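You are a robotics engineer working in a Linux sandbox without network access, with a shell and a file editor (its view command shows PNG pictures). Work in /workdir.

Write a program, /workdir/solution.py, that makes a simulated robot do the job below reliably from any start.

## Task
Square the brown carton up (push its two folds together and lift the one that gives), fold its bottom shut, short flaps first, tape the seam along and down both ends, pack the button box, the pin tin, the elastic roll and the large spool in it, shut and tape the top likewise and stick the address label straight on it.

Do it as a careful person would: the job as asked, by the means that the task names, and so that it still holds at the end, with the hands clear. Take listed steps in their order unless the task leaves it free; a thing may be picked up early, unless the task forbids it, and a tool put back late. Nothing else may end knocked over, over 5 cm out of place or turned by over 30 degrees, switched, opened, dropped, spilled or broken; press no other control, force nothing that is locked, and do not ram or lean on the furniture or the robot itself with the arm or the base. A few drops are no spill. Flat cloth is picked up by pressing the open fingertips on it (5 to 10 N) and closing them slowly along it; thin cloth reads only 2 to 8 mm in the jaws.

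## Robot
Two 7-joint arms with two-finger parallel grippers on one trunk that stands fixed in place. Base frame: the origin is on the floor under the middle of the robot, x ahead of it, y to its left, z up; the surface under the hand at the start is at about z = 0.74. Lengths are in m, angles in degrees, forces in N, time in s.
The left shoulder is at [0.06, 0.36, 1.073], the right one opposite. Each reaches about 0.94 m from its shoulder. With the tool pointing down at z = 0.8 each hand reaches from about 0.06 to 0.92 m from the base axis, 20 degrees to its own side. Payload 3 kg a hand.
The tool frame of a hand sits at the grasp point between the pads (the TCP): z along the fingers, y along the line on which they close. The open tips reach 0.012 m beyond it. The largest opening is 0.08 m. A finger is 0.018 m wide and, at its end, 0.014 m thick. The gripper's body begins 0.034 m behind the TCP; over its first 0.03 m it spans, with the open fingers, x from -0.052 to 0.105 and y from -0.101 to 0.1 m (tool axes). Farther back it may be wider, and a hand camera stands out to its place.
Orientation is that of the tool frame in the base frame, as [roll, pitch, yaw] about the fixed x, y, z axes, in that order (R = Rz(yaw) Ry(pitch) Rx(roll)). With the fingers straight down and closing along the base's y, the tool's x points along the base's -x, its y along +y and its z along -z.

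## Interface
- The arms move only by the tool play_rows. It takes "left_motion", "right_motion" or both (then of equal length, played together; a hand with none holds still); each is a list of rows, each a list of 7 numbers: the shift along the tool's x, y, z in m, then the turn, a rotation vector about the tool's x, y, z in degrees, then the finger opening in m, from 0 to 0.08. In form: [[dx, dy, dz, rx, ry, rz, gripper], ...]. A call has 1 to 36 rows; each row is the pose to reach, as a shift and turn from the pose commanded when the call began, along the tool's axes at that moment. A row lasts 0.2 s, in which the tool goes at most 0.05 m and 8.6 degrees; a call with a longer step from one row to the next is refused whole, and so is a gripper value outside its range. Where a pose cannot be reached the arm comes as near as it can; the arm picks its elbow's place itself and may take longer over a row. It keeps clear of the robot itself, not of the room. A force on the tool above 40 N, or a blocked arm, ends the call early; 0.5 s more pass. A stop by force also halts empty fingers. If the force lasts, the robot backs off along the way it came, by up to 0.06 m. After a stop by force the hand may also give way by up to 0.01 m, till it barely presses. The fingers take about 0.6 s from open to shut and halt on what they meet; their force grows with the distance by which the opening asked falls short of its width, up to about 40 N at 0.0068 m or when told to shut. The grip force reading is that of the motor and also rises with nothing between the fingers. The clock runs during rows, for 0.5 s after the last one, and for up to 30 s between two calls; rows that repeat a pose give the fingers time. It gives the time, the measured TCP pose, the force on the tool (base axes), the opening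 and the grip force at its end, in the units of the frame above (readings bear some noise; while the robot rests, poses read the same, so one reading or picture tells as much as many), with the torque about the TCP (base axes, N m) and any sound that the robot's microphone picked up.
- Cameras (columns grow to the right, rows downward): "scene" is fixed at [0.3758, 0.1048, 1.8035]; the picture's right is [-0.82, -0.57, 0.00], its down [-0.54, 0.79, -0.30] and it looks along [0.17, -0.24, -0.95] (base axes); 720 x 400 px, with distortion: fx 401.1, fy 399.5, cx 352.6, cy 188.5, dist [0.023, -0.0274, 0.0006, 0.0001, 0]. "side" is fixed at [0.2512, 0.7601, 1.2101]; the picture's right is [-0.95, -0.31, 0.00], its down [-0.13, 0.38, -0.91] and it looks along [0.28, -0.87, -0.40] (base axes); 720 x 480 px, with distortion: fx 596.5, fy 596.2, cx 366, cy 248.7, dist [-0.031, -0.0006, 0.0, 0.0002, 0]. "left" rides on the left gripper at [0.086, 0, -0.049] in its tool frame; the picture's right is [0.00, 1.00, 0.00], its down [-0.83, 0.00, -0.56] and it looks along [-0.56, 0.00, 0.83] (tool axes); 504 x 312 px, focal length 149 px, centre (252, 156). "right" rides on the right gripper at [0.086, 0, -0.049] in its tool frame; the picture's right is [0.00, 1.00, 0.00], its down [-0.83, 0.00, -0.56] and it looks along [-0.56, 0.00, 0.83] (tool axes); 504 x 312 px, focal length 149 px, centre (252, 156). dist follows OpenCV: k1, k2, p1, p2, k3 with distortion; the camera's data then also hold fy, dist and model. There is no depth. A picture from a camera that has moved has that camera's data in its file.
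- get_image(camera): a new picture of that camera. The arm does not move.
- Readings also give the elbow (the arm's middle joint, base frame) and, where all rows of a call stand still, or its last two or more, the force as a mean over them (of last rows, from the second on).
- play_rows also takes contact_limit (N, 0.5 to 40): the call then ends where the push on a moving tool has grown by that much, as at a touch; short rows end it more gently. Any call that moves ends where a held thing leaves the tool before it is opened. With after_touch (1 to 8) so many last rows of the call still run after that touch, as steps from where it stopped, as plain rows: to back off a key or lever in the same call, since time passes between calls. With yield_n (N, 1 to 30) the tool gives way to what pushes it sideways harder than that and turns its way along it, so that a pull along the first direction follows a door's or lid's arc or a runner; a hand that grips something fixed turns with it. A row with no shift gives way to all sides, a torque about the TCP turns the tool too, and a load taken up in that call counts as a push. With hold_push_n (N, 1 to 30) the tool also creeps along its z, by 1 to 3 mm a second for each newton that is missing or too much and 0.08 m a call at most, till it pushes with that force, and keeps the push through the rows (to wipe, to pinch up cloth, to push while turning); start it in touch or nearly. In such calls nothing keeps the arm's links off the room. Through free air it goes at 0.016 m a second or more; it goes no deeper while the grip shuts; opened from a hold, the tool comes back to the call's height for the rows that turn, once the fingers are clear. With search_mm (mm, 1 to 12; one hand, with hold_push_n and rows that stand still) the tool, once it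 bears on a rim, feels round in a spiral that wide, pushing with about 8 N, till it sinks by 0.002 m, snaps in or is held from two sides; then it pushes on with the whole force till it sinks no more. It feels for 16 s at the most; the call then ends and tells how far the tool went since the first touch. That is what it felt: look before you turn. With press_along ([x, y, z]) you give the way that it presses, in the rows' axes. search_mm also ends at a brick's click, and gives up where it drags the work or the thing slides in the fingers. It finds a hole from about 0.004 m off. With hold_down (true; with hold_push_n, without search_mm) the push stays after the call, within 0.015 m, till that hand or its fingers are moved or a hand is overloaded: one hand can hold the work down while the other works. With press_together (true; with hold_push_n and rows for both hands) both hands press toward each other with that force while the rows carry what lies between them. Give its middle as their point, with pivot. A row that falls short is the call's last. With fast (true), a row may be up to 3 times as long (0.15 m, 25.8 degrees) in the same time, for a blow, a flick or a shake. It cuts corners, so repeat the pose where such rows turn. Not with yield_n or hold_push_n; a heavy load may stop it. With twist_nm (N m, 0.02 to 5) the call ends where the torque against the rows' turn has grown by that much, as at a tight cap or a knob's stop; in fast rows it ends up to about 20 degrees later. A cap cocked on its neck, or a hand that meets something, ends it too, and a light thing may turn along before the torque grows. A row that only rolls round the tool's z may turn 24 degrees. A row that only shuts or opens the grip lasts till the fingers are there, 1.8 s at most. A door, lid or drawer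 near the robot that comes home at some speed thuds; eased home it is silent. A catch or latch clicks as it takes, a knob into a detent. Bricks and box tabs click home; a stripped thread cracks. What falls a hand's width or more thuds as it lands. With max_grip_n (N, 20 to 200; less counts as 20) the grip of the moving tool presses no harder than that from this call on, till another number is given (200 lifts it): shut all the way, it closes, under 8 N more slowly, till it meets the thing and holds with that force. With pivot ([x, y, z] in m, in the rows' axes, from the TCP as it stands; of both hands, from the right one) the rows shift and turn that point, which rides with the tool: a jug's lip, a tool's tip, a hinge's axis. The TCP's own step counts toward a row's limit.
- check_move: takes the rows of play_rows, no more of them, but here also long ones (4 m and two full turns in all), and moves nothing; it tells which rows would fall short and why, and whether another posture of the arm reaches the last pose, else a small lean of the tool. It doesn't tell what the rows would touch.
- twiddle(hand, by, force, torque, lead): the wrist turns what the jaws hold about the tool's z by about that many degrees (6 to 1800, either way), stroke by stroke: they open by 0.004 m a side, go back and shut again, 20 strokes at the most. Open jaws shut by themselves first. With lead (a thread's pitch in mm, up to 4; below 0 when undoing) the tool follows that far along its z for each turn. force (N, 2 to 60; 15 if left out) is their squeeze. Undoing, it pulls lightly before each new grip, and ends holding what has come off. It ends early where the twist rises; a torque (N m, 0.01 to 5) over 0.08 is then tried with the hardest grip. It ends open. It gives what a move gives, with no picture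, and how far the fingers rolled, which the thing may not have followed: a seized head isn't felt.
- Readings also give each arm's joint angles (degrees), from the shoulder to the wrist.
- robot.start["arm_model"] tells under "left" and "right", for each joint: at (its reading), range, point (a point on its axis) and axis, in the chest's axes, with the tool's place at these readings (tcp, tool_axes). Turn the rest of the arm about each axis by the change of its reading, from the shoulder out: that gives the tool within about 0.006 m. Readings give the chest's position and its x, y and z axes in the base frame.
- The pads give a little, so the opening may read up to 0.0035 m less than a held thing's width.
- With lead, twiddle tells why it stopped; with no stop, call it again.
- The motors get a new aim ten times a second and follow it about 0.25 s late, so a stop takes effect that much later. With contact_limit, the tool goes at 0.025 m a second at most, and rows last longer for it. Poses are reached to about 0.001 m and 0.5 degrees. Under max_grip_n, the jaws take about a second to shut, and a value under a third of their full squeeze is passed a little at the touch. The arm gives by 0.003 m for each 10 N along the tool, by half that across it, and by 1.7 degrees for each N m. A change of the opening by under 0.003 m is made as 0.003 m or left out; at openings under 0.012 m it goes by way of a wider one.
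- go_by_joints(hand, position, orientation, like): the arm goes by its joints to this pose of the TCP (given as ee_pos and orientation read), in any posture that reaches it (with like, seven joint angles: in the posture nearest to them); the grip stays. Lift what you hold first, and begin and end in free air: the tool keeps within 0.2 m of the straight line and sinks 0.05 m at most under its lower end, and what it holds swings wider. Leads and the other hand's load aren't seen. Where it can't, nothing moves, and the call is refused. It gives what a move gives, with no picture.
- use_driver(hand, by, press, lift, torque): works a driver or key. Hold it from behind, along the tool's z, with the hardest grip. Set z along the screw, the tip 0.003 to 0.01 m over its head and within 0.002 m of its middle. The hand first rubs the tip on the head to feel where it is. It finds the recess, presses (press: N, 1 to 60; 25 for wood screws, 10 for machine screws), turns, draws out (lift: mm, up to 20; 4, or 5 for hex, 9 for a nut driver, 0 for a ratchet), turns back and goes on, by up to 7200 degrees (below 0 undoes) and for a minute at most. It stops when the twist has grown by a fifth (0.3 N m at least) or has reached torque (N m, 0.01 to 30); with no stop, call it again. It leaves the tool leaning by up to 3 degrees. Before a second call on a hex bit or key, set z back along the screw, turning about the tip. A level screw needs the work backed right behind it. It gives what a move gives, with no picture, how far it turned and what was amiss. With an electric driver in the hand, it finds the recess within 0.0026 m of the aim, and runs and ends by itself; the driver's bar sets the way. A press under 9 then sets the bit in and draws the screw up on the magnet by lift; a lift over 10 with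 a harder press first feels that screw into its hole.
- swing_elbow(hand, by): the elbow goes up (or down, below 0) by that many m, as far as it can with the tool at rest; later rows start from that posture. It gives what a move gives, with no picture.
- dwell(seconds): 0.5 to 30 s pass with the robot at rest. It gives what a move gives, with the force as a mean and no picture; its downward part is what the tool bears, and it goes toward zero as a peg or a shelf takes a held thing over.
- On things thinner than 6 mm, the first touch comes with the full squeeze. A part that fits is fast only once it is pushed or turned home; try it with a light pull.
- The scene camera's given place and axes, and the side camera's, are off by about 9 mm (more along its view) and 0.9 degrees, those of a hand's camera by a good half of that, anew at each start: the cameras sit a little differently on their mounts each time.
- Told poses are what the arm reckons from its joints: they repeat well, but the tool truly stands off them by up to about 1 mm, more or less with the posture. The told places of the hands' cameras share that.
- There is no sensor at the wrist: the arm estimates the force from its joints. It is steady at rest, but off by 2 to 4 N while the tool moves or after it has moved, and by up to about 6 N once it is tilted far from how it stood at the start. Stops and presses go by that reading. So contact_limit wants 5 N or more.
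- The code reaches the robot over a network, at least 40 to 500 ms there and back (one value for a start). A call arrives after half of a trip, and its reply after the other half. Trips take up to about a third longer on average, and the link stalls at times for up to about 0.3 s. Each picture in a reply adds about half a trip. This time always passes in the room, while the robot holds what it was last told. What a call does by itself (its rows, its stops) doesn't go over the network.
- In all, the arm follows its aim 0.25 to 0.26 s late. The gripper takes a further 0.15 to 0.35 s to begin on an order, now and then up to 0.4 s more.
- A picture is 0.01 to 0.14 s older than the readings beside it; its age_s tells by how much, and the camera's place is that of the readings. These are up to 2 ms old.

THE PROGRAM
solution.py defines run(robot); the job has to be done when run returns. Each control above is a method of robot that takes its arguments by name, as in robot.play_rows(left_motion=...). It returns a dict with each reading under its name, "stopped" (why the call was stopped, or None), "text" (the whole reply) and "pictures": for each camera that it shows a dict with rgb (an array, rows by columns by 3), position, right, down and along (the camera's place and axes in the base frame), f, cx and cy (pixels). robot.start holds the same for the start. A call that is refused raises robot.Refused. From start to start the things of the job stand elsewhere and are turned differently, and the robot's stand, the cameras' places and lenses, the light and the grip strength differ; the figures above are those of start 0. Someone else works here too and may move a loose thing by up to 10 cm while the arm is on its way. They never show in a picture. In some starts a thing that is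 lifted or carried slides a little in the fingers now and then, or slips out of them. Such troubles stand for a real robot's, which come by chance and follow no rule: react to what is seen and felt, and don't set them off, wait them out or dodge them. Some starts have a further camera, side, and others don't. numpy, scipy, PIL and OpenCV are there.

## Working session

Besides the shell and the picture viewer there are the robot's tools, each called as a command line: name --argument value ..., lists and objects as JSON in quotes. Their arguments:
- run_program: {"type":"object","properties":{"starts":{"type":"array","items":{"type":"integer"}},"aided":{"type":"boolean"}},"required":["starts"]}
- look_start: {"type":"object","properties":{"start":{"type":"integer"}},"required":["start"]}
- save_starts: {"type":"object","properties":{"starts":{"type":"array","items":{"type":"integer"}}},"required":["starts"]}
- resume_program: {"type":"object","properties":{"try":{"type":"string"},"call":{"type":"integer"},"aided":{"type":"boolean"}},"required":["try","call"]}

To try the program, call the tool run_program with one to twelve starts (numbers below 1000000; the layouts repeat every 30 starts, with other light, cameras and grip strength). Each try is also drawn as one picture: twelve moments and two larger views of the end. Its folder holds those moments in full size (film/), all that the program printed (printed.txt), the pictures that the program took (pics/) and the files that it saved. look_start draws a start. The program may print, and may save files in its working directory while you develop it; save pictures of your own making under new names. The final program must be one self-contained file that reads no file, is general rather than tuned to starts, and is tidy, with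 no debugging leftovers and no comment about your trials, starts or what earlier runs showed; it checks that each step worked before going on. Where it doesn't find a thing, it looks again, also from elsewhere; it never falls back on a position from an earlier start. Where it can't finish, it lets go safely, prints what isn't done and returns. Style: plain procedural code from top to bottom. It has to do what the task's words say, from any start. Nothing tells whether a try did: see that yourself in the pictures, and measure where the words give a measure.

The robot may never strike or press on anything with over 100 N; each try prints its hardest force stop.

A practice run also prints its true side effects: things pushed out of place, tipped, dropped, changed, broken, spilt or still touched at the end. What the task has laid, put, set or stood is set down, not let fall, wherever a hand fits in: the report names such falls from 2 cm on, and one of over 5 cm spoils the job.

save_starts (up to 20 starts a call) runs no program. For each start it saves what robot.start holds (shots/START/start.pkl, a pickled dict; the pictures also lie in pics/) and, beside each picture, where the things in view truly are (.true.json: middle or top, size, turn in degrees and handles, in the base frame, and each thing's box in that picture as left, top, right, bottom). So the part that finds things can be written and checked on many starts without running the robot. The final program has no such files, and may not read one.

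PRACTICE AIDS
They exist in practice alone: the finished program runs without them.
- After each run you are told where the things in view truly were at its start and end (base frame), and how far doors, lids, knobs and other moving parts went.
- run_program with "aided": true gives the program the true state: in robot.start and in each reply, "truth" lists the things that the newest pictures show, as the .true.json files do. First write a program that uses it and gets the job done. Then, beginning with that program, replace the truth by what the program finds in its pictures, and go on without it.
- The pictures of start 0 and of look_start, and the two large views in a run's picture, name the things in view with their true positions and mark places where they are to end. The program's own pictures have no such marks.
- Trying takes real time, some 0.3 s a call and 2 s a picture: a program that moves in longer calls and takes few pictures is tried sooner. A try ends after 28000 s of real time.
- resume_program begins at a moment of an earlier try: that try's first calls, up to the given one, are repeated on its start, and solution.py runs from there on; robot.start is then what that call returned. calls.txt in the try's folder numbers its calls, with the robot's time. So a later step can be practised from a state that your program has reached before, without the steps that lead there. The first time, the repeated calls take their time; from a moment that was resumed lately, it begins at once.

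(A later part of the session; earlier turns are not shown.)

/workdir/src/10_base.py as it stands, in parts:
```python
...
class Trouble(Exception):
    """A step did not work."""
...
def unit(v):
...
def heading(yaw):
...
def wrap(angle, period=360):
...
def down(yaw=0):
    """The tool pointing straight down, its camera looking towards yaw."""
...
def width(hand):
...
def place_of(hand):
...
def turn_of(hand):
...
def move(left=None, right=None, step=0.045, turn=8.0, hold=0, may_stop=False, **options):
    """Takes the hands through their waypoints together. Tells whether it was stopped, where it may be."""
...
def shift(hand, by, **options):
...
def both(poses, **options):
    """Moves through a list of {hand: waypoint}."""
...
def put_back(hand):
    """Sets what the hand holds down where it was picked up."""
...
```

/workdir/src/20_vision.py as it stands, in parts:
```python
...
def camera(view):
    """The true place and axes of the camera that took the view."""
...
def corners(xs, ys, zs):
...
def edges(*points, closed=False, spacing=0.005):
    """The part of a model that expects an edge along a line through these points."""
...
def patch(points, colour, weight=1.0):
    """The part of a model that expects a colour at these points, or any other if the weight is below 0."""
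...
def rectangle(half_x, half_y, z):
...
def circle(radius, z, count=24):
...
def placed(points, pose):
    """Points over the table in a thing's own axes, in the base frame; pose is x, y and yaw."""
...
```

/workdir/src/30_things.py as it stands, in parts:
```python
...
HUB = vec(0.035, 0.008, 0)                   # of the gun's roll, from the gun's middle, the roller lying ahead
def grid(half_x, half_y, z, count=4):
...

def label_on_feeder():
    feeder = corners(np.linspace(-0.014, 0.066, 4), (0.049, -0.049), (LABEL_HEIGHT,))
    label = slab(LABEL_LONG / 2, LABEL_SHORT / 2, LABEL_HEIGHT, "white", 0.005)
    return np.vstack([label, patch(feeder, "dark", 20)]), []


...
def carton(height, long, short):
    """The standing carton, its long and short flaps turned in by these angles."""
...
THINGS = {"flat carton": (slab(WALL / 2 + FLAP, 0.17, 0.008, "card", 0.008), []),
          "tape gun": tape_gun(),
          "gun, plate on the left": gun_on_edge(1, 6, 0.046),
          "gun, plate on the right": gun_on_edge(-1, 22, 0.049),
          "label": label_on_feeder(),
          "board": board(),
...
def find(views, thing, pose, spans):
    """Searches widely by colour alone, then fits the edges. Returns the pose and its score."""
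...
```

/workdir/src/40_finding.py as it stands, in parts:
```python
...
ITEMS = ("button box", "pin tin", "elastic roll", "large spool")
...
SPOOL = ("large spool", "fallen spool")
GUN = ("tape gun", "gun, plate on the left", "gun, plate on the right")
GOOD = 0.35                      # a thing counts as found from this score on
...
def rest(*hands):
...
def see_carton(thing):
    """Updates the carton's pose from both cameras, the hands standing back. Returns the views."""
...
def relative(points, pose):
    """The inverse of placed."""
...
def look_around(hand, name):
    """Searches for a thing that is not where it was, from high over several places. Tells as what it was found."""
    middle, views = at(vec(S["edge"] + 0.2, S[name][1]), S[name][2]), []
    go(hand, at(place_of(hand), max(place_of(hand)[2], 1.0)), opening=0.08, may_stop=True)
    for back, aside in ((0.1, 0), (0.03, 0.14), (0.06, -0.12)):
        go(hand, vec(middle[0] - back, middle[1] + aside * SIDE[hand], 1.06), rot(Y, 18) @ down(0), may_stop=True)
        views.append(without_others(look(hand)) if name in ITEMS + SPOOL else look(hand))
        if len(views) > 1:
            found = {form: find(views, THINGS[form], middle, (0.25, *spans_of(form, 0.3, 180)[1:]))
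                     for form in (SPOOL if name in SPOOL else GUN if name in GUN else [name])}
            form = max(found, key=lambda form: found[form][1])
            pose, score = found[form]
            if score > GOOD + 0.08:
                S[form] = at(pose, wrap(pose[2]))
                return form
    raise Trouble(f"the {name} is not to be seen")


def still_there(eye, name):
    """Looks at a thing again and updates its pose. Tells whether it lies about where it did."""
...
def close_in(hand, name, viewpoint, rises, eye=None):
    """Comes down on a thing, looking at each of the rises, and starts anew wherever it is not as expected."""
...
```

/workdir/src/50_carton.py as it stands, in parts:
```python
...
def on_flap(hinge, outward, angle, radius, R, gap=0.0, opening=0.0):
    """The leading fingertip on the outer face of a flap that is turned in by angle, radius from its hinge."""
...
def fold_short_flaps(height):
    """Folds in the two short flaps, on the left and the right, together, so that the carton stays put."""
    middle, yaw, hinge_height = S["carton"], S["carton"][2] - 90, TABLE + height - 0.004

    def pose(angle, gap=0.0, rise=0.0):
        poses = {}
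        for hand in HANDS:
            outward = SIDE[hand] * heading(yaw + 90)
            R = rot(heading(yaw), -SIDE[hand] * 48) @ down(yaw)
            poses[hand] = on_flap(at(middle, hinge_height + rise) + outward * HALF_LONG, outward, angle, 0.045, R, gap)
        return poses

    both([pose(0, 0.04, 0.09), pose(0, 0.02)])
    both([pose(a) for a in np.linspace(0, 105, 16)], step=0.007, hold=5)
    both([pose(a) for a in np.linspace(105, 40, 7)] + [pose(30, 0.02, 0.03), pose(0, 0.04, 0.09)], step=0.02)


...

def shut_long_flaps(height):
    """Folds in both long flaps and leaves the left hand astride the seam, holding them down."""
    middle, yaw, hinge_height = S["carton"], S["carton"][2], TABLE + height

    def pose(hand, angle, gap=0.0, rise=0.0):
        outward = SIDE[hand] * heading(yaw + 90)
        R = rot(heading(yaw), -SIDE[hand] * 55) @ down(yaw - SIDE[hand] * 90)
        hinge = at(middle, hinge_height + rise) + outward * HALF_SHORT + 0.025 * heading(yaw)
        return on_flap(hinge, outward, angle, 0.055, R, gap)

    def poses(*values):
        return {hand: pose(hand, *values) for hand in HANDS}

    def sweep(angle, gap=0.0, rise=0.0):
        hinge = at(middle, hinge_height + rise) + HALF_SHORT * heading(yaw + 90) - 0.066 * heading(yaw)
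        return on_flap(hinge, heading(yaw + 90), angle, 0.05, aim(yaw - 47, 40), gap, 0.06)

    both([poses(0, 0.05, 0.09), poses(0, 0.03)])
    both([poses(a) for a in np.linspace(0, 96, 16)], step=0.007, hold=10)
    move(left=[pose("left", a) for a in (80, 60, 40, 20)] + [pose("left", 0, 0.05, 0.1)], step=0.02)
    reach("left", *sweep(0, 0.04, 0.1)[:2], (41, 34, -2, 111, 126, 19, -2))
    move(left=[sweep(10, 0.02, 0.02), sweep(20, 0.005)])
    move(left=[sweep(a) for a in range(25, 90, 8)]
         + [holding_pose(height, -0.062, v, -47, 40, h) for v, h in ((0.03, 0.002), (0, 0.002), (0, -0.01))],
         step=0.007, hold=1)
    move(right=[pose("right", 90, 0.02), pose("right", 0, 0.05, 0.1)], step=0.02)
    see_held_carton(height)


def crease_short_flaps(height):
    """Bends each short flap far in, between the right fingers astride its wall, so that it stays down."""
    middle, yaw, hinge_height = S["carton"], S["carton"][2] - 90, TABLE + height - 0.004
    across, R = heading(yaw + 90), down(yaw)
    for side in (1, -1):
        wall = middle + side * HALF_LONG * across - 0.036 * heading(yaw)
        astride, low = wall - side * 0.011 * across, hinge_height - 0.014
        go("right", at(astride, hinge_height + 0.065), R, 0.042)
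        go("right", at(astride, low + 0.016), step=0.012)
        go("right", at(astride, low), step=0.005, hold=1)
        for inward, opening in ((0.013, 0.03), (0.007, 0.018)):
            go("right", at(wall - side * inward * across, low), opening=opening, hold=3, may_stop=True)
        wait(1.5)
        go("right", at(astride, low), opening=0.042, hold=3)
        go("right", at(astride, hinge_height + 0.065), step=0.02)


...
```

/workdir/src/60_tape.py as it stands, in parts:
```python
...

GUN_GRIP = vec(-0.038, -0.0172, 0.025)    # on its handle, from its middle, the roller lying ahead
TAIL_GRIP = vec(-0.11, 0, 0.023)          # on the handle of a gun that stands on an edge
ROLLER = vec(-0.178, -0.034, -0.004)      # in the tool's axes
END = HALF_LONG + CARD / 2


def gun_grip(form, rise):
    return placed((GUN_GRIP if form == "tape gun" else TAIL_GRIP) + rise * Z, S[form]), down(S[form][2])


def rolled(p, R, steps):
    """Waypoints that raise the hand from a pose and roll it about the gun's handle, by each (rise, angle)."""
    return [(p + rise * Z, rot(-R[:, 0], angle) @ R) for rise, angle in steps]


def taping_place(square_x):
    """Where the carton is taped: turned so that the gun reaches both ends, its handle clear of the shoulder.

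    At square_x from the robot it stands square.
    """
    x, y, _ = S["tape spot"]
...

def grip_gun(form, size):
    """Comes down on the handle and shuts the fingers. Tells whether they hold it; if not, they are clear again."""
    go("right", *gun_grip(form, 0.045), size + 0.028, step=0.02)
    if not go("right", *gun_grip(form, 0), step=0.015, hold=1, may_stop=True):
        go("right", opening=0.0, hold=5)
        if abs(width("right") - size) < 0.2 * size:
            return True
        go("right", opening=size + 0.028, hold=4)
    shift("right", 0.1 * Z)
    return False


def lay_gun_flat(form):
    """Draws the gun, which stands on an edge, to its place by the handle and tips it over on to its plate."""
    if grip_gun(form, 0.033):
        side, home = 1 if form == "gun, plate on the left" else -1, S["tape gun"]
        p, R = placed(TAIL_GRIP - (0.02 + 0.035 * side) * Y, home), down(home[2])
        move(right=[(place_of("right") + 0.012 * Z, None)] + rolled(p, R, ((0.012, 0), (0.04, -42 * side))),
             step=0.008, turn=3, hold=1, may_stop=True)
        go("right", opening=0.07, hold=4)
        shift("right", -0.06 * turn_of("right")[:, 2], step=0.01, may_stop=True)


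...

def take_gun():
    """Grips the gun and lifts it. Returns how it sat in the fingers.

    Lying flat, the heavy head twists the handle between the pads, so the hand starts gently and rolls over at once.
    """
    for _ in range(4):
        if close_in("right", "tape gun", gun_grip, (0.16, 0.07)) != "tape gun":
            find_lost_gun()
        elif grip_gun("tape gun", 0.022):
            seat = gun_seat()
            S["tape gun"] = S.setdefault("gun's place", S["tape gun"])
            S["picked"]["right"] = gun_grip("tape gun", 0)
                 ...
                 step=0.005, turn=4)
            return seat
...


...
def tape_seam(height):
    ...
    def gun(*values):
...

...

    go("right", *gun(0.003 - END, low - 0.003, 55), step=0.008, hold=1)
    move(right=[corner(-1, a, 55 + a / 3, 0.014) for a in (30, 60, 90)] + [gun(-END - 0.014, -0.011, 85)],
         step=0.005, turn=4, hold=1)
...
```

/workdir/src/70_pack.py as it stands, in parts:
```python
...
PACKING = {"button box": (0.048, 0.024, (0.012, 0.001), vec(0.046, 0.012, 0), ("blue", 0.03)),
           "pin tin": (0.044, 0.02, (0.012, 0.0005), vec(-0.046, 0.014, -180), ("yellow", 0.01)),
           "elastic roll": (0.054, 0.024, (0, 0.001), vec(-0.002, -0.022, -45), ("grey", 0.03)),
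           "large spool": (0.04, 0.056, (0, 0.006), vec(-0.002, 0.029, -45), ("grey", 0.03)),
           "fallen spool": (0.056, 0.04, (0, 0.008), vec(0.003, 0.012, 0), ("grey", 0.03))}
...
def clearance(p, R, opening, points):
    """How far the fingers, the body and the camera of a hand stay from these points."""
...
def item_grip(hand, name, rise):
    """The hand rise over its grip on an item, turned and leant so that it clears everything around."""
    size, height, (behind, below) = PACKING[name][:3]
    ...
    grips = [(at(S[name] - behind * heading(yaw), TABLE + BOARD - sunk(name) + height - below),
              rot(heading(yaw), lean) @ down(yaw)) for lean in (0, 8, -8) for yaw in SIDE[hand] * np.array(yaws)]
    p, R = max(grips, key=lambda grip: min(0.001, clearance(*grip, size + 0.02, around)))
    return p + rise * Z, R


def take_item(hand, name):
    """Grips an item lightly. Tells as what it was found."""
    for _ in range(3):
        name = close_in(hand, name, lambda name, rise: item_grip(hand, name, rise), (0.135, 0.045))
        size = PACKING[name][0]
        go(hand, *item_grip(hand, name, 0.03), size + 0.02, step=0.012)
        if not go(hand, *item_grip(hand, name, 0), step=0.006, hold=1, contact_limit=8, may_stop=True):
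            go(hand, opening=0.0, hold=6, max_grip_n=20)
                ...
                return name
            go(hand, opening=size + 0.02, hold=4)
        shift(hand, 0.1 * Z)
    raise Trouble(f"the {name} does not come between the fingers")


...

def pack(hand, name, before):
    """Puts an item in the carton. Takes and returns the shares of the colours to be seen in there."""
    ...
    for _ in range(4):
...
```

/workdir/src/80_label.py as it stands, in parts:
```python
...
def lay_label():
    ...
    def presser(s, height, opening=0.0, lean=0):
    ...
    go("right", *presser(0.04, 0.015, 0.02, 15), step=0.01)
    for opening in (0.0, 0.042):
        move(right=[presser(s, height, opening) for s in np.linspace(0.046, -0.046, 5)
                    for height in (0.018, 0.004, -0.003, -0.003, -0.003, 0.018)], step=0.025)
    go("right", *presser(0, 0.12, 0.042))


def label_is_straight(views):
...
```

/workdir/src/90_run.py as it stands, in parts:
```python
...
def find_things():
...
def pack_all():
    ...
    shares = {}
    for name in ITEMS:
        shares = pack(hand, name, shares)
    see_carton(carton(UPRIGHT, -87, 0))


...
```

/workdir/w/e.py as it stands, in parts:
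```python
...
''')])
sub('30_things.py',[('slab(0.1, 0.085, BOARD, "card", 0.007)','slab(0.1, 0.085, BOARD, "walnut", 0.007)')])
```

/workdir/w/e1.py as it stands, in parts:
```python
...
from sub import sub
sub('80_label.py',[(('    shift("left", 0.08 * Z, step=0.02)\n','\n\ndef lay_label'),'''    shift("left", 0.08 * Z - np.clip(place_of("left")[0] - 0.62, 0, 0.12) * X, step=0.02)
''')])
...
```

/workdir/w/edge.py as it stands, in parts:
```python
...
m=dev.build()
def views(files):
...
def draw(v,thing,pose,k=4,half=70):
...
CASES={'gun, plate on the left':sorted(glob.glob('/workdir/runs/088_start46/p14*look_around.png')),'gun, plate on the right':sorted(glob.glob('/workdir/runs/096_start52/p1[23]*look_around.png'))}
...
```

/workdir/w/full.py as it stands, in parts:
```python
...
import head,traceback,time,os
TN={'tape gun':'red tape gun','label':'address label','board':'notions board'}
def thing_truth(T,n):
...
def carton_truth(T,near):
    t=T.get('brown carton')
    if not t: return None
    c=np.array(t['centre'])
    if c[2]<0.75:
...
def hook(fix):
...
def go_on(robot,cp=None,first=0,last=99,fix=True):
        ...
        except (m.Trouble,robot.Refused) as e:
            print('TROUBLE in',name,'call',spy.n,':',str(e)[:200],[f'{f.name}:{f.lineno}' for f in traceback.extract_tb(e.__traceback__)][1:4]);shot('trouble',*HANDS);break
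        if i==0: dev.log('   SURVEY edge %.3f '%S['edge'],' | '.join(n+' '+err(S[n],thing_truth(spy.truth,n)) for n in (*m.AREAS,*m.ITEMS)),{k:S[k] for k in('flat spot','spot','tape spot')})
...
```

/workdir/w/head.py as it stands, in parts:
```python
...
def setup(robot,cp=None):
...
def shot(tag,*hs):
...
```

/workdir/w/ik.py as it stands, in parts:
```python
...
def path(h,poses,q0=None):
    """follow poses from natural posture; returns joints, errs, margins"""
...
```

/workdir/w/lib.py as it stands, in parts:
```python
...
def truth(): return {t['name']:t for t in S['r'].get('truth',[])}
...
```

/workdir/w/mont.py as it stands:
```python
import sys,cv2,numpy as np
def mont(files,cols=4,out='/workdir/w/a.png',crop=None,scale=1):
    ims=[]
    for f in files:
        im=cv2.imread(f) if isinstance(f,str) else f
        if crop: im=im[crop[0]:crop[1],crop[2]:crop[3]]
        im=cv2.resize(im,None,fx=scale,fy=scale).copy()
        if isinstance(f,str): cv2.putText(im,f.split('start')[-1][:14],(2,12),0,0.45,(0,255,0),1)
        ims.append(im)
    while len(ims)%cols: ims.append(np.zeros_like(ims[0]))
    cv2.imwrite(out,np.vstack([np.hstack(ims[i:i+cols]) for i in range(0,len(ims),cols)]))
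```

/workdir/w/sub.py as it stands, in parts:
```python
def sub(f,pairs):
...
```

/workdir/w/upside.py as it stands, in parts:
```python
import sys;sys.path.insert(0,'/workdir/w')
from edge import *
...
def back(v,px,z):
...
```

```bash
cd /workdir; cp -r src old/src_099; cat > w/p100.py <<'E'
import sys;sys.path.insert(0,'/workdir/w')
from sub import sub
sub('30_things.py',[('def label_on_feeder():','''def gun_upside_down():
    handle, hub = vec(-0.087, 0.0172, 0), HUB * (1, -1, 0)
    plate = np.array([[-0.033, 0.031, 0.058], [-0.033, -0.022, 0.058], [0.062, -0.025, 0.058], [0.125, 0.04, 0.058]])
    return np.vstack([edges(*plate), edges(*(hub + circle(0.054, 0.054))[15:23]),
                      edges(*(handle - 0.005 * X + rectangle(0.059, 0.0105, 0.037))[[0, 3, 2, 1]], spacing=0.008),
                      patch(0.025 * X + grid(0.04, 0.014, 0.058), "grey", 25),
                      patch(hub + circle(0.045, 0.054)[16:23], "amber", 20),
                      patch(handle - 0.008 * X + grid(0.045, 0.005, 0.037), "red", 25),
                      patch(handle + corners((-0.05, -0.02, 0.01), (-0.035, 0.035), (0.025,)), "red", -10)]), []


def label_on_feeder():'''),
('          "label": label_on_feeder(),','          "gun, upside down": gun_upside_down(),\n          "label": label_on_feeder(),')])
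sub('40_finding.py',[('"gun, plate on the right")','"gun, plate on the right", "gun, upside down")')])
sub('60_tape.py',[(('GUN_GRIP = ','def rolled'),'''ROLLER = vec(-0.178, -0.034, -0.004)      # in the tool's axes
END = HALF_LONG + CARD / 2

# For each way that the gun may lie: where its handle is gripped, from its middle with the roller ahead, and its width.
HANDLE = {"tape gun": (vec(-0.038, -0.0172, 0.025), 0.022), "gun, upside down": (vec(-0.06, 0.0172, 0.025), 0.022),
          "gun, plate on the left": (vec(-0.11, 0, 0.023), 0.033),
          "gun, plate on the right": (vec(-0.11, 0, 0.023), 0.033)}

# How it is tipped a quarter further: how far to the left of its place, and by which rises and angles of the hand.
TIPPING = {"gun, plate on the left": (-0.055, [(0.04, -42)]), "gun, plate on the right": (0.015, [(0.04, 42)]),
           "gun, upside down": (0.01, [(0.042, 25), (0.062, 50), (0.07, 76)])}


def gun_grip(form, rise):
    return placed(HANDLE[form][0] + rise * Z, S[form]), down(S[form][2])


'''),
('def grip_gun(form, size):','def grip_gun(form):'),
('''    go("right", *gun_grip(form, 0.045), size''','''    size = HANDLE[form][1]
    go("right", *gun_grip(form, 0.045), size'''),
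(('def lay_gun_flat','def take_gun'),'''def tip_gun(form):
    """Draws the gun to its place by the handle and tips it a quarter over, towards lying on its plate."""
    if grip_gun(form):
        (aside, steps), home = TIPPING[form], S["tape gun"]
        p, R = placed(HANDLE[form][0] + aside * Y, home), down(home[2])
        move(right=[(place_of("right") + 0.012 * Z, None)] + rolled(p, R, [(0.012, 0)] + steps),
             step=0.008, turn=3, hold=1, may_stop=True)
        go("right", opening=0.07, hold=4)
        shift("right", -0.06 * turn_of("right")[:, 2], step=0.01, may_stop=True)


def find_lost_gun():
    """Looks for the gun, and lays it on its plate if it has come to lie otherwise."""
    S["picked"].pop("right", None)
    for _ in range(5):
        form = look_around("right", "tape gun")
        if form != "tape gun":
            form = close_in("right", form, gun_grip, (0.16, 0.07))
        if form == "tape gun":
            return
        tip_gun(form)
    raise Trouble("the tape gun does not lie down flat")


'''),
('grip_gun("tape gun", 0.022)','grip_gun("tape gun")'),
('''    go("right", *gun(0.003 - END, low - 0.003, 55), step=0.008, hold=1)
''','''    move(right=[gun(0.015 - (END + 0.012) * share, low - depth, 12 + 43 * share)
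                for share, depth in ((0.25, 0.0032), (0.5, 0.0048), (0.75, 0.0057), (1, 0.006))], step=0.008, hold=1)
''')])
sub('50_carton.py',[(('def shut_long_flaps','    def poses(*values):\n        return {hand: pose(hand, *values) for hand in HANDS}\n\n    def sweep'),'''def shut_long_flaps(height):
    """Folds in both long flaps and leaves the left hand astride the seam, holding them down."""
    def pose(hand, angle, gap=0.0, rise=0.0):
        yaw = S["carton"][2]
        R = rot(heading(yaw), -SIDE[hand] * 55) @ down(yaw - SIDE[hand] * 90)
        hinge = placed(vec(0.025, SIDE[hand] * HALF_SHORT, height + rise), S["carton"])
        return on_flap(hinge, SIDE[hand] * heading(yaw + 90), angle, 0.055, R, gap)

'''),
('''        hinge = at(middle, hinge_height + rise) + HALF_SHORT * heading(yaw + 90) - 0.066 * heading(yaw)
''','''        hinge, yaw = placed(vec(-0.066, HALF_SHORT, height + rise), S["carton"]), S["carton"][2]
'''),
('''    both([poses(0, 0.05, 0.09), poses(0, 0.03)])
    both([poses(a) for a in np.linspace(0, 96, 16)], step=0.007, hold=10)
''','''    for tighter in (0.002, 0.004, None):
        both([poses(0, 0.05, 0.09), poses(0, 0.03)])
        if not both([poses(a) for a in np.linspace(0, 96, 16)], step=0.007, hold=10, may_stop=True):
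            break
        if tighter is None:
            raise Trouble("the long flaps jam")
        # A short flap that stands up a little wedges the long ones.
        both([poses(0, 0.03, 0.01), poses(0, 0.05, 0.09)], step=0.02)
        see_carton(carton(height, 0, 85))
        crease_short_flaps(height, tighter)
        see_carton(carton(height, 0, 85))
'''),
('def crease_short_flaps(height):','def crease_short_flaps(height, tighter=0.0):'),
('''    middle, yaw, hinge_height = S["carton"], S["carton"][2] - 90, TABLE + height - 0.004
    across, R = heading(yaw + 90), down(yaw)
''','''    middle, yaw, hinge_height = S["carton"], wrap(S["carton"][2] - 140, 180) + 50, TABLE + height - 0.004
    across, R = heading(yaw + 90), down(yaw)
    go("right", at(middle - 0.036 * heading(yaw), hinge_height + 0.12), R, 0.042)
'''),
('((0.013, 0.03), (0.007, 0.018))','((0.013, 0.03), (0.007 - tighter / 2, 0.018 - tighter))')])
sub('70_pack.py',[('''    """The hand rise over its grip on an item, turned and leant so that it clears everything around."""''',
'''    """The hand rise over its grip on an item, turned, leant and opened so that it clears everything around."""'''),
('''              rot(heading(yaw), lean) @ down(yaw)) for lean in (0, 8, -8) for yaw in SIDE[hand] * np.array(yaws)]
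    p, R = max(grips, key=lambda grip: min(0.001, clearance(*grip, size + 0.02, around)))
    return p + rise * Z, R
''','''              rot(heading(yaw), lean) @ down(yaw), size + play)
             for play in (0.02, 0.013, 0.008) for lean in (0, 8, -8) for yaw in SIDE[hand] * np.array(yaws)]
    p, R, opening = max(grips, key=lambda grip: min(0.001, clearance(*grip, around)))
    return p + rise * Z, R, opening
'''),
('Tells as what it was found."""\n    for _ in range(3):','Tells as what it was found, or None if the fingers do not get round it."""\n    for _ in range(2):'),
('item_grip(hand, name, rise), (0.135','item_grip(hand, name, rise)[:2], (0.135'),
('''        size = PACKING[name][0]
        go(hand, *item_grip(hand, name, 0.03), size + 0.02, step=0.012)
''','''        size = PACKING[name][0]
        go(hand, *item_grip(hand, name, 0.03), step=0.012, hold=2)
'''),
('''            go(hand, opening=size + 0.02, hold=4)
''','''            go(hand, opening=item_grip(hand, name, 0)[2], hold=4)
'''),
('''    raise Trouble(f"the {name} does not come between the fingers")
''','''    return None
'''),
(('def pack(hand','        try:'),'''def pack(hand, item, before):
    """Puts an item in the carton, or leaves it waiting. Takes and returns the shares of the colours in there."""
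    name, (colour, least) = item, PACKING[item][4]
    S["waiting"].remove(item)
    for _ in range(4):
        name = take_item(hand, name)
        if name is None:
            S["waiting"].append(item)
            return before
''')])
sub('90_run.py',[('''    for name in ITEMS:
        shares = pack(hand, name, shares)
''','''    for name in ITEMS * 2:
        if name in S["waiting"]:
            shares = pack(hand, name, shares)
    if S["waiting"]:
        raise Trouble(f"the fingers do not get round the {S['waiting'][0]}")
''')])
sub('80_label.py',[(('    for opening in (0.0, 0.042):','    go("right", *presser(0, 0.12'),'''    for opening in (0.0, 0.042):
        for s in np.linspace(0.046, -0.046, 5):
            move(right=[presser(s, height, opening) for height in (0.018, 0.006, 0.002, -0.001, -0.003)],
                 step=0.025, hold=1, may_stop=True)
            go("right", *presser(s, 0.018, opening))
''')])
E
python w/p100.py; cat >> w/upside.py <<'E'
  ims=[]
  for name,fs in list(CASES.items())+[('gun, upside down',files)]:
    V,pose=views(fs)
    for n in (2,3):
        R={form:m.find(V[:n],m.THINGS[form],m.vec(m.S['edge']+.2,m.S['tape gun'][1],m.S['tape gun'][2]),(.25,.3,180)) for form in m.GUN}
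        print(name,n,[round(float(s),2) for p,s in R.values()],R[name][0])
  mont([draw(v,m.THINGS[name],R[name][0]) for v in V],3)
E
python w/upside.py | tail -n 6
```

```text
gun, plate on the left 2 [0.05, 0.66, 0.49, 0.07] [ 0.6137 -0.4536 21.7373]
gun, plate on the left 3 [0.15, 0.7, 0.44, 0.16] [ 0.6137 -0.4537 21.7945]
gun, plate on the right 2 [0.25, 0.42, 0.79, 0.25] [ 0.4868 -0.3802 14.1519]
gun, plate on the right 3 [0.25, 0.43, 0.79, 0.26] [ 0.4848 -0.3819 15.2216]
gun, upside down 2 [0.36, 0.25, 0.41, 0.67] [  0.7625  -0.4817 136.546 ]
gun, upside down 3 [0.06, 0.15, 0.05, 0.7] [  0.7576  -0.4813 137.6585]
```

View /workdir/w/a.png

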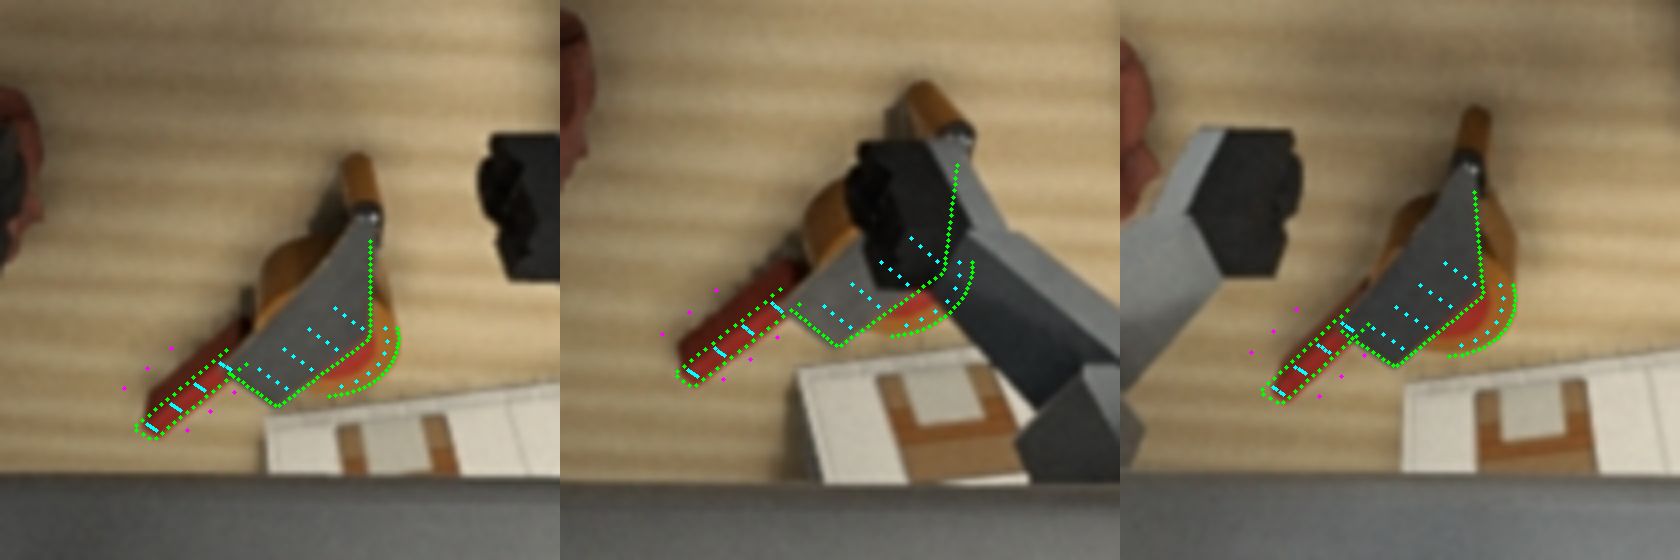

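```bash
cd /workdir; cat w/head.py; cat > w/flip.py <<'E'
from full import *
def go(robot):
    spy=setup(robot,None);hook(False)
    m.find_things();m.rest('left')
    home=S['tape gun'].copy();keep=dict(m.TIPPING);H=m.HANDLE['tape gun']
    def state(tag):
        shot(tag,'right');t=spy.truth['red tape gun'];print(tag,spy.n,t['centre'],t['yaw'],t['tilt'])
    try:
        m.HANDLE['tape gun']=(vec(-0.06,-0.0172,0.025),0.022)
        m.TIPPING['tape gun']=(0.0,[(0.042,-25),(0.062,-50),(0.07,-76)])
        m.close_in('right','tape gun',m.gun_grip,(0.16,0.07));m.tip_gun('tape gun');m.HANDLE['tape gun']=H
        form=m.look_around('right','tape gun');state('1 '+form)
        if form=='gun, plate on the right':
            m.close_in('right',form,m.gun_grip,(0.16,0.07))
            m.TIPPING[form]=(-0.015,[(0.04,-42)]);m.tip_gun(form);m.TIPPING.update(keep)
            form=m.look_around('right','tape gun');state('2 '+form)
        S['tape gun']=home
        tip=m.tip_gun
        def spytip(form): print('tip',form,spy.n);tip(form)
        m.tip_gun=spytip
        m.find_lost_gun();state('3')
        m.take_gun();m.put_back('right');state('4');print('home',home)
    except (m.Trouble,robot.Refused) as e:
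        print('TROUBLE',spy.n,str(e)[:200],[f'{f.name}:{f.lineno}' for f in traceback.extract_tb(e.__traceback__)][1:4]);shot('trouble',*HANDS)
E
cat > solution.py <<'E'
import sys;sys.path.insert(0,'/workdir/w')
import flip
def run(robot): flip.go(robot)
E
python -c "import solution"
```

```text
import sys;sys.path.insert(0,'/workdir/w')
import dev,aid
m=dev.build();globals().update({k:v for k,v in m.__dict__.items() if k[:2]!='__'})
def setup(robot,cp=None):
    global spy
    spy=dev.Spy(robot,m)
    if cp: dev.restore(spy,'/workdir/runs/'+cp)
    else: begin(spy)
    return spy
def shot(tag,*hs):
    spy.tag=tag
    o=[spy.get_image(camera=h)['pictures'][h] for h in hs];spy.tag='';return o
def W(): 
    w=[t['now'] for n,t in spy.now.items() if n.endswith('wall') and 'now' in t];return min(min(x,180-x) for x in w) if w else None
def adopt(robot,cp,n,openings):
    """resume between checkpoints"""
    global spy
    import pickle
    spy=dev.Spy(robot,m);d=pickle.load(open('/workdir/runs/'+cp,'rb'));T=d.pop('_truth');T.update(spy.now);spy.truth=T;spy.n=n;S.update(d);begin(spy);S['opening']=dict(zip(HANDS,openings));return spy
```

run_program --starts '[68,53]' --aided true

```text
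start 68: the program ran to its end; ended at 72 s after 37 calls; force stops 0; side effects: none; picture: runs/100_start68/film.png
truly, at the start (base frame, m): brown carton middle [0.57, -0.191, 0.742], turned -67.0 degrees; button box middle [0.446, 0.102, 0.76], turned -87.0 degrees; brown carton inside top [0.529, -0.208, 0.813], turned -67.0 degrees; pin tin middle [0.446, -0.002, 0.758], turned -95.0 degrees; elastic roll middle [0.534, 0.102, 0.76], turned -90.0 degrees; large spool middle [0.534, -0.002, 0.776], turned -90.0 degrees; address label middle [0.645, 0.021, 0.815], turned -92.0 degrees; brown carton back bottom flap middle [0.544, -0.353, 0.751], turned to 0.0 degrees (shut 90.0, open 0.0); brown carton back wall middle [0.624, -0.32, 0.751], turned to 178.0 degrees (shut 90.0, open 0.0); brown carton front bottom flap middle [0.49, -0.224, 0.742], turned to 0.0 degrees (shut 90.0, open 0.0); red tape gun middle [0.549, -0.558, 0.769], turned 10.0 degrees; brown carton left bottom flap middle [0.483, -0.194, 0.748], turned to 0.0 degrees (shut 90.0, open 0.0); brown carton back top flap middle [0.704, -0.287, 0.751], turned to 0.0 degrees (shut 90.0, open 0.0); grey cardigan middle [0.695, 0.259, 0.768], its own corners (two of the hem, then the upper outer ends) [[0.703, 0.333, 0.743], [0.765, 0.18, 0.743], [0.694, 0.205, 0.745], [0.638, 0.261, 0.742]], the middle of its top edge [0.753, 0.287, 0.742], 16% lying open; brown carton left wall middle [0.559, -0.163, 0.748], turned to 2.0 degrees (shut 90.0, open 0.0); label feeder middle [0.671, 0.02, 0.777], turned -92.0 degrees
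truly, at the end (base frame, m): brown carton middle [0.57, -0.191, 0.742], turned -67.0 degrees; button box middle [0.446, 0.102, 0.76], turned -87.0 degrees; brown carton inside top [0.529, -0.208, 0.813], turned -67.0 degrees; pin tin middle [0.446, -0.002, 0.758], turned -95.0 degrees; elastic roll middle [0.534, 0.102, 0.76], turned -90.0 degrees; large spool middle [0.534, -0.002, 0.776], turned -90.0 degrees; address label middle [0.645, 0.021, 0.815], turned -92.0 degrees; red tape gun middle [0.585, -0.529, 0.827], turned 0.0 degrees; brown carton back bottom flap middle [0.544, -0.353, 0.751], turned to 0.0 degrees (shut 90.0, open 0.0); label feeder middle [0.671, 0.02, 0.777], turned -92.0 degrees; notions board middle [0.49, 0.05, 0.744], turned -90.0 degrees; brown carton back wall middle [0.624, -0.32, 0.751], turned to 178.0 degrees (shut 90.0, open 0.0); grey cardigan middle [0.695, 0.259, 0.768], its own corners (two of the hem, then the upper outer ends) [[0.703, 0.333, 0.743], [0.765, 0.18, 0.743], [0.694, 0.205, 0.745], [0.638, 0.261, 0.742]], the middle of its top edge [0.753, 0.287, 0.742], 16% lying open; brown carton front bottom flap middle [0.49, -0.224, 0.742], turned to 0.0 degrees (shut 90.0, open 0.0); brown carton left bottom flap middle [0.483, -0.194, 0.748], turned to 0.0 degrees (shut 90.0, open 0.0); brown carton left top flap middle [0.635, -0.131, 0.748], turned to 0.0 degrees (shut 90.0, open 0.0)
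truly, parts that move: brown carton back bottom flap turns from 90 (shut) to 0 (open) degrees: 0 at the start, 0 to 0 on the way, 0 at the end; brown carton back wall turns from 90 (shut) to 0 (open) degrees: 178 at the start, 178 to 178 on the way, 178 at the end; brown carton front bottom flap turns from 90 (shut) to 0 (open) degrees: 0 at the start, 0 to 0 on the way, 0 at the end; brown carton left bottom flap turns from 90 (shut) to 0 (open) degrees: 0 at the start, 0 to 0 on the way, 0 at the end; brown carton back top flap turns from 90 (shut) to 0 (open) degrees: 0 at the start, 0 to 0 on the way, 0 at the end; brown carton left wall turns from 90 (shut) to 0 (open) degrees: 2 at the start, 2 to 2 on the way, 2 at the end; brown carton front top flap turns from 90 (shut) to 0 (open) degrees: 0 at the start, 0 to 0 on the way, 0 at the end; brown carton left top flap turns from 90 (shut) to 0 (open) degrees: 0 at the start, 0 to 0 on the way, 0 at the end
TROUBLE 35 the tape gun is not to be seen ['look_around:930']

start 53: the program ran to its end; ended at 174 s after 101 calls; force stops 5, the hardest at 59 N; side effects: none; picture: runs/100_start53/film.png
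truly, at the start (base frame, m): brown carton middle [0.53, -0.2, 0.742], turned -90.0 degrees; button box middle [0.446, 0.102, 0.76], turned -87.0 degrees; brown carton inside top [0.485, -0.2, 0.813], turned -90.0 degrees; pin tin middle [0.446, -0.002, 0.758], turned -95.0 degrees; elastic roll middle [0.534, 0.102, 0.76], turned -90.0 degrees; large spool middle [0.534, -0.002, 0.776], turned -90.0 degrees; address label middle [0.669, 0.02, 0.815], turned -90.0 degrees; label feeder middle [0.695, 0.02, 0.777], turned -90.0 degrees; grey cardigan middle [0.695, 0.259, 0.768], its own corners (two of the hem, then the upper outer ends) [[0.703, 0.333, 0.743], [0.765, 0.18, 0.743], [0.694, 0.205, 0.745], [0.638, 0.261, 0.742]], the middle of its top edge [0.753, 0.287, 0.742], 16% lying open; brown carton back bottom flap middle [0.444, -0.34, 0.751], turned to 0.0 degrees (shut 90.0, open 0.0); brown carton back wall middle [0.53, -0.34, 0.751], turned to 178.0 degrees (shut 90.0, open 0.0); brown carton front bottom flap middle [0.444, -0.2, 0.742], turned to 0.0 degrees (shut 90.0, open 0.0); brown carton left bottom flap middle [0.448, -0.17, 0.748], turned to 0.0 degrees (shut 90.0, open 0.0); brown carton left wall middle [0.53, -0.17, 0.748], turned to 2.0 degrees (shut 90.0, open 0.0); brown carton back top flap middle [0.616, -0.34, 0.751], turned to 0.0 degrees (shut 90.0, open 0.0); brown carton front top flap middle [0.616, -0.2, 0.742], turned to 0.0 degrees (shut 90.0, open 0.0)
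truly, at the end (base frame, m): brown carton middle [0.526, -0.193, 0.745], turned -87.0 degrees; button box middle [0.446, 0.102, 0.76], turned -87.0 degrees; brown carton inside top [0.482, -0.197, 0.817], turned -87.0 degrees; pin tin middle [0.446, -0.002, 0.758], turned -95.0 degrees; elastic roll middle [0.534, 0.102, 0.76], turned -90.0 degrees; large spool middle [0.534, -0.002, 0.776], turned -90.0 degrees; address label middle [0.669, 0.02, 0.815], turned -90.0 degrees; red tape gun middle [0.366, -0.401, 0.768], turned 114.0 degrees; brown carton right bottom flap middle [0.452, -0.367, 0.742], turned to -0.2 degrees (shut 90.0, open 0.0); brown carton back bottom flap middle [0.447, -0.337, 0.749], turned to 0.7 degrees (shut 90.0, open 0.0); brown carton right wall middle [0.535, -0.363, 0.742], turned to 2.0 degrees (shut 90.0, open 0.0); brown carton back wall middle [0.533, -0.333, 0.749], turned to 178.0 degrees (shut 90.0, open 0.0); brown carton front bottom flap middle [0.44, -0.197, 0.745], turned to 0.1 degrees (shut 90.0, open 0.0); brown carton right top flap middle [0.617, -0.358, 0.742], turned to 0.1 degrees (shut 90.0, open 0.0); brown carton back top flap middle [0.62, -0.328, 0.749], turned to 0.1 degrees (shut 90.0, open 0.0); brown carton left bottom flap middle [0.442, -0.167, 0.753], turned to 0.1 degrees (shut 90.0, open 0.0)
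truly, parts that move: brown carton back bottom flap turns from 90 (shut) to 0 (open) degrees: 0 at the start, 0 to 1 on the way, 0.7 at the end; brown carton back wall turns from 90 (shut) to 0 (open) degrees: 178 at the start, 178 to 178 on the way, 178 at the end; brown carton front bottom flap turns from 90 (shut) to 0 (open) degrees: 0 at the start, 0 to 0.1 on the way, 0.1 at the end; brown carton left bottom flap turns from 90 (shut) to 0 (open) degrees: 0 at the start, 0 to 0.1 on the way, 0.1 at the end; brown carton left wall turns from 90 (shut) to 0 (open) degrees: 2 at the start, 2 to 2 on the way, 2 at the end; brown carton back top flap turns from 90 (shut) to 0 (open) degrees: 0 at the start, 0 to 0.1 on the way, 0.1 at the end; brown carton front top flap turns from 90 (shut) to 0 (open) degrees: 0 at the start, -0.1 to 0 on the way, -0 at the end; brown carton left top flap turns from 90 (shut) to 0 (open) degrees: 0 at the start, 0 to 0.1 on the way, 0.1 at the end
1 gun, upside down 34 [0.359, -0.385, 0.768] 101.0 172
tip gun, upside down 44
tip gun, upside down 57
tip gun, upside down 70
tip gun, upside down 83
tip gun, upside down 96
TROUBLE 99 the tape gun does not lie down flat ['find_lost_gun:1279']
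```

```bash
cd /workdir; python w/lg.py 100.53 24 58 v | cut -c1-170 | sed -E 's/ C\[[^]]*\] \S+//' | grep -v "FIT gun, plate\|look_around"; python w/lg.py 100.68 26 36 v | cut -c1-150| sed -E 's/ C\[[^]]*\] \S+//' | grep -v look_around; python - <<'E'
import sys;sys.path.insert(0,'w')
from mont import mont
import glob,cv2,numpy as np
f=sorted(glob.glob('runs/100_start68/p*look_around.png'))[-2:]+['runs/100_start68/p036_l_trouble.png']+sorted(glob.glob('runs/100_start53/p*still_there.png'))[2:5]
mont(f,3)
E
```

```text
#24 grip_gun:1249 R[.51 -.597 .765] F[0 0 0] w49.9
#25 grip_gun:1250 R[.51 -.597 .765] F[0 0 0] w21.9/40
#26 tip_gun:1263 R[.51 -.597 .834] F[1 2 -6] w21.9/41 ~gun[.562,-.579,.819]/10/76
#27 tip_gun:1265 R[.509 -.596 .835] F[1 2 -1] w69.9 ~gun[.555,-.574,.8]/15/90
#28 tip_gun:1266 R[.499 -.539 .849] F[2 1 -1] w69.9 ~gun[.542,-.549,.806]/-13/90
FIT tape gun find [.664 -.853 -70.433] s=.16 err=305.2,-467.8,8.6°
FIT gun, upside down find [.358 -.38 100.714] s=.75 err=?
FIT tape gun find [.666 -.853 -69.853] s=.17 err=306.6,-468.3,9.1°
FIT gun, upside down find [.358 -.38 100.74] s=.75 err=?
#40 reach:233 R[.352 -.443 .925] F[0 0 1] w80.0
#41 close_in:948 R[.353 -.443 .925] F[1 0 1] w80.0
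FIT gun, upside down still_there [.357 -.377 100.365] s=.69 err=?
#43 close_in:948 R[.352 -.439 .834] F[0 0 1] w80.0
FIT gun, upside down still_there [.355 -.371 100.95] s=.70 err=?
#45 grip_gun:1248 R[.35 -.433 .81] F[-1 0 4] w49.9
#46 grip_gun:1249 R[.354 -.436 .808] F[0 -2 5] w49.9 !! row 1 (right hand): the force on the tool passed its limit at 50 N the commanded pose is now the measured one ~gun
#47 grip_gun:1254 R[.355 -.435 .91] F[1 -2 0] w49.9
FIT tape gun find [.659 -.851 -73.236] s=.07 err=297.5,-460.7,.8°
FIT gun, upside down find [.359 -.387 106.401] s=.69 err=?
#53 reach:233 R[.36 -.449 .925] F[0 0 2] w80.0
#54 close_in:948 R[.36 -.449 .925] F[0 0 1] w80.0
FIT gun, upside down still_there [.358 -.383 106.174] s=.70 err=?
#56 close_in:948 R[.358 -.446 .835] F[1 0 1] w80.0
FIT gun, upside down still_there [.355 -.376 106.858] s=.71 err=?
#58 grip_gun:1248 R[.355 -.439 .811] F[1 -1 2] w49.9
#26 tip_gun:1263 R[.496 -.585 .835] F[1 -4 -8] w21.9/30 ~gun[.551,-.566,.819]/10/76
#27 tip_gun:1265 R[.495 -.584 .835] F[0 0 -3] w69.9 ~gun[.538,-.555,.8]/17/90
#28 tip_gun:1266 R[.484 -.528 .849] F[-2 -2 -6] w69.9 ~gun[.533,-.536,.806]/-3/90
FIT tape gun find [.758 -.886 183.385] s=.07 err=172.8,-357.5,3.4°
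FIT gun, plate on the left find [.683 -.854 -58.407] s=.15 err=?
FIT gun, plate on the right find [.679 -.858 -60.247] s=.24 err=?
FIT gun, upside down find [.814 -.376 -115.795] s=.18 err=?
FIT tape gun find [.761 -.853 199.354] s=-.10 err=175.5,-324.2,19.4°
FIT gun, plate on the left find [.598 -.664 99.598] s=.17 err=?
FIT gun, plate on the right find [.616 -.532 -70.606] s=.12 err=?
FIT gun, upside down find [.772 -.578 87.772] s=.16 err=?
```

View /workdir/w/a.png

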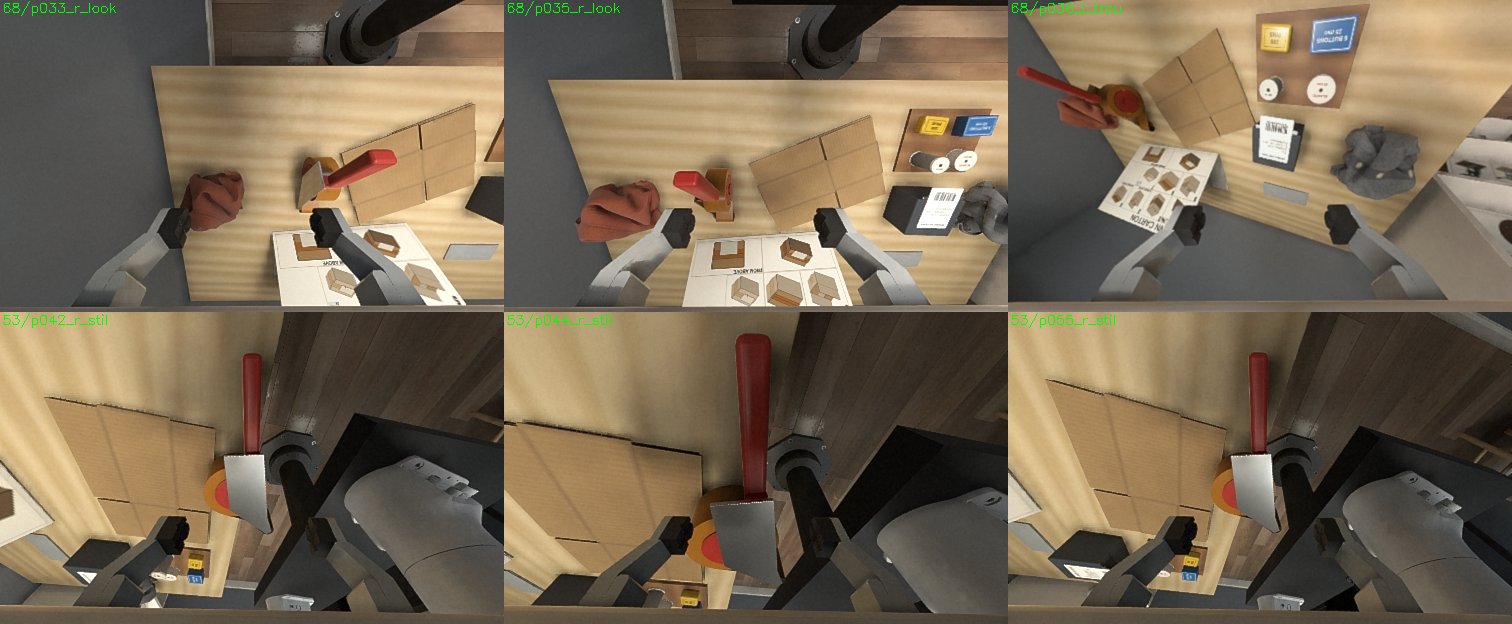

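```bash
cd /workdir; cat > w/up2.py <<'E'
from upside import *
fs=sorted(glob.glob('/workdir/runs/100_start53/p*still_there.png'))[2:4]
W,pose=views(fs);pose=m.vec(0.359,-0.385,101)
pts={'rearL':((224,143),(206,190)),'rearR':((264,142),(271,188)),'mid':((233,203),(216,256)),'tailL':((243,44),(232,26)),'tailR':((262,44),(267,26)),'nose':((268,221),(279,268))}
for k,pp in pts.items():
    A=[];b=[]
    for v,px in zip(W,pp):
        o,R=m.camera(v);d=m.unit(R@np.r_[(np.array(px)-v['centre'])/v['focal'],1]);M=np.eye(3)-np.outer(d,d);A.append(M);b.append(M@o)
    p=np.linalg.lstsq(np.vstack(A),np.concatenate(b),rcond=None)[0]
    print(k,np.round(m.relative(p,pose),3),[np.round(m.relative(back(v,px,0.037 if 'tail' in k else 0.058),pose)[:2],3) for v,px in zip(W,pp)])
mont([draw(v,m.THINGS['gun, upside down'],pose,k=2,half=150) for v in W],2)
E
cd w; python up2.py
```

```text
rearL [-0.039 -0.02   0.055] [array([-0.041, -0.019]), array([-0.042, -0.019])]
rearR [-0.039  0.036  0.053] [array([-0.042,  0.036]), array([-0.045,  0.036])]
mid [ 0.077 -0.021  0.062] [array([ 0.086, -0.016]), array([ 0.084, -0.029])]
tailL [-0.15   0.01   0.032] [array([-0.149,  0.01 ]), array([-0.149,  0.01 ])]
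tailR [-0.15   0.03   0.029] [array([-0.149,  0.03 ]), array([-0.149,  0.03 ])]
nose [0.16  0.058 0.046] [array([0.142, 0.051]), array([0.121, 0.057])]
```

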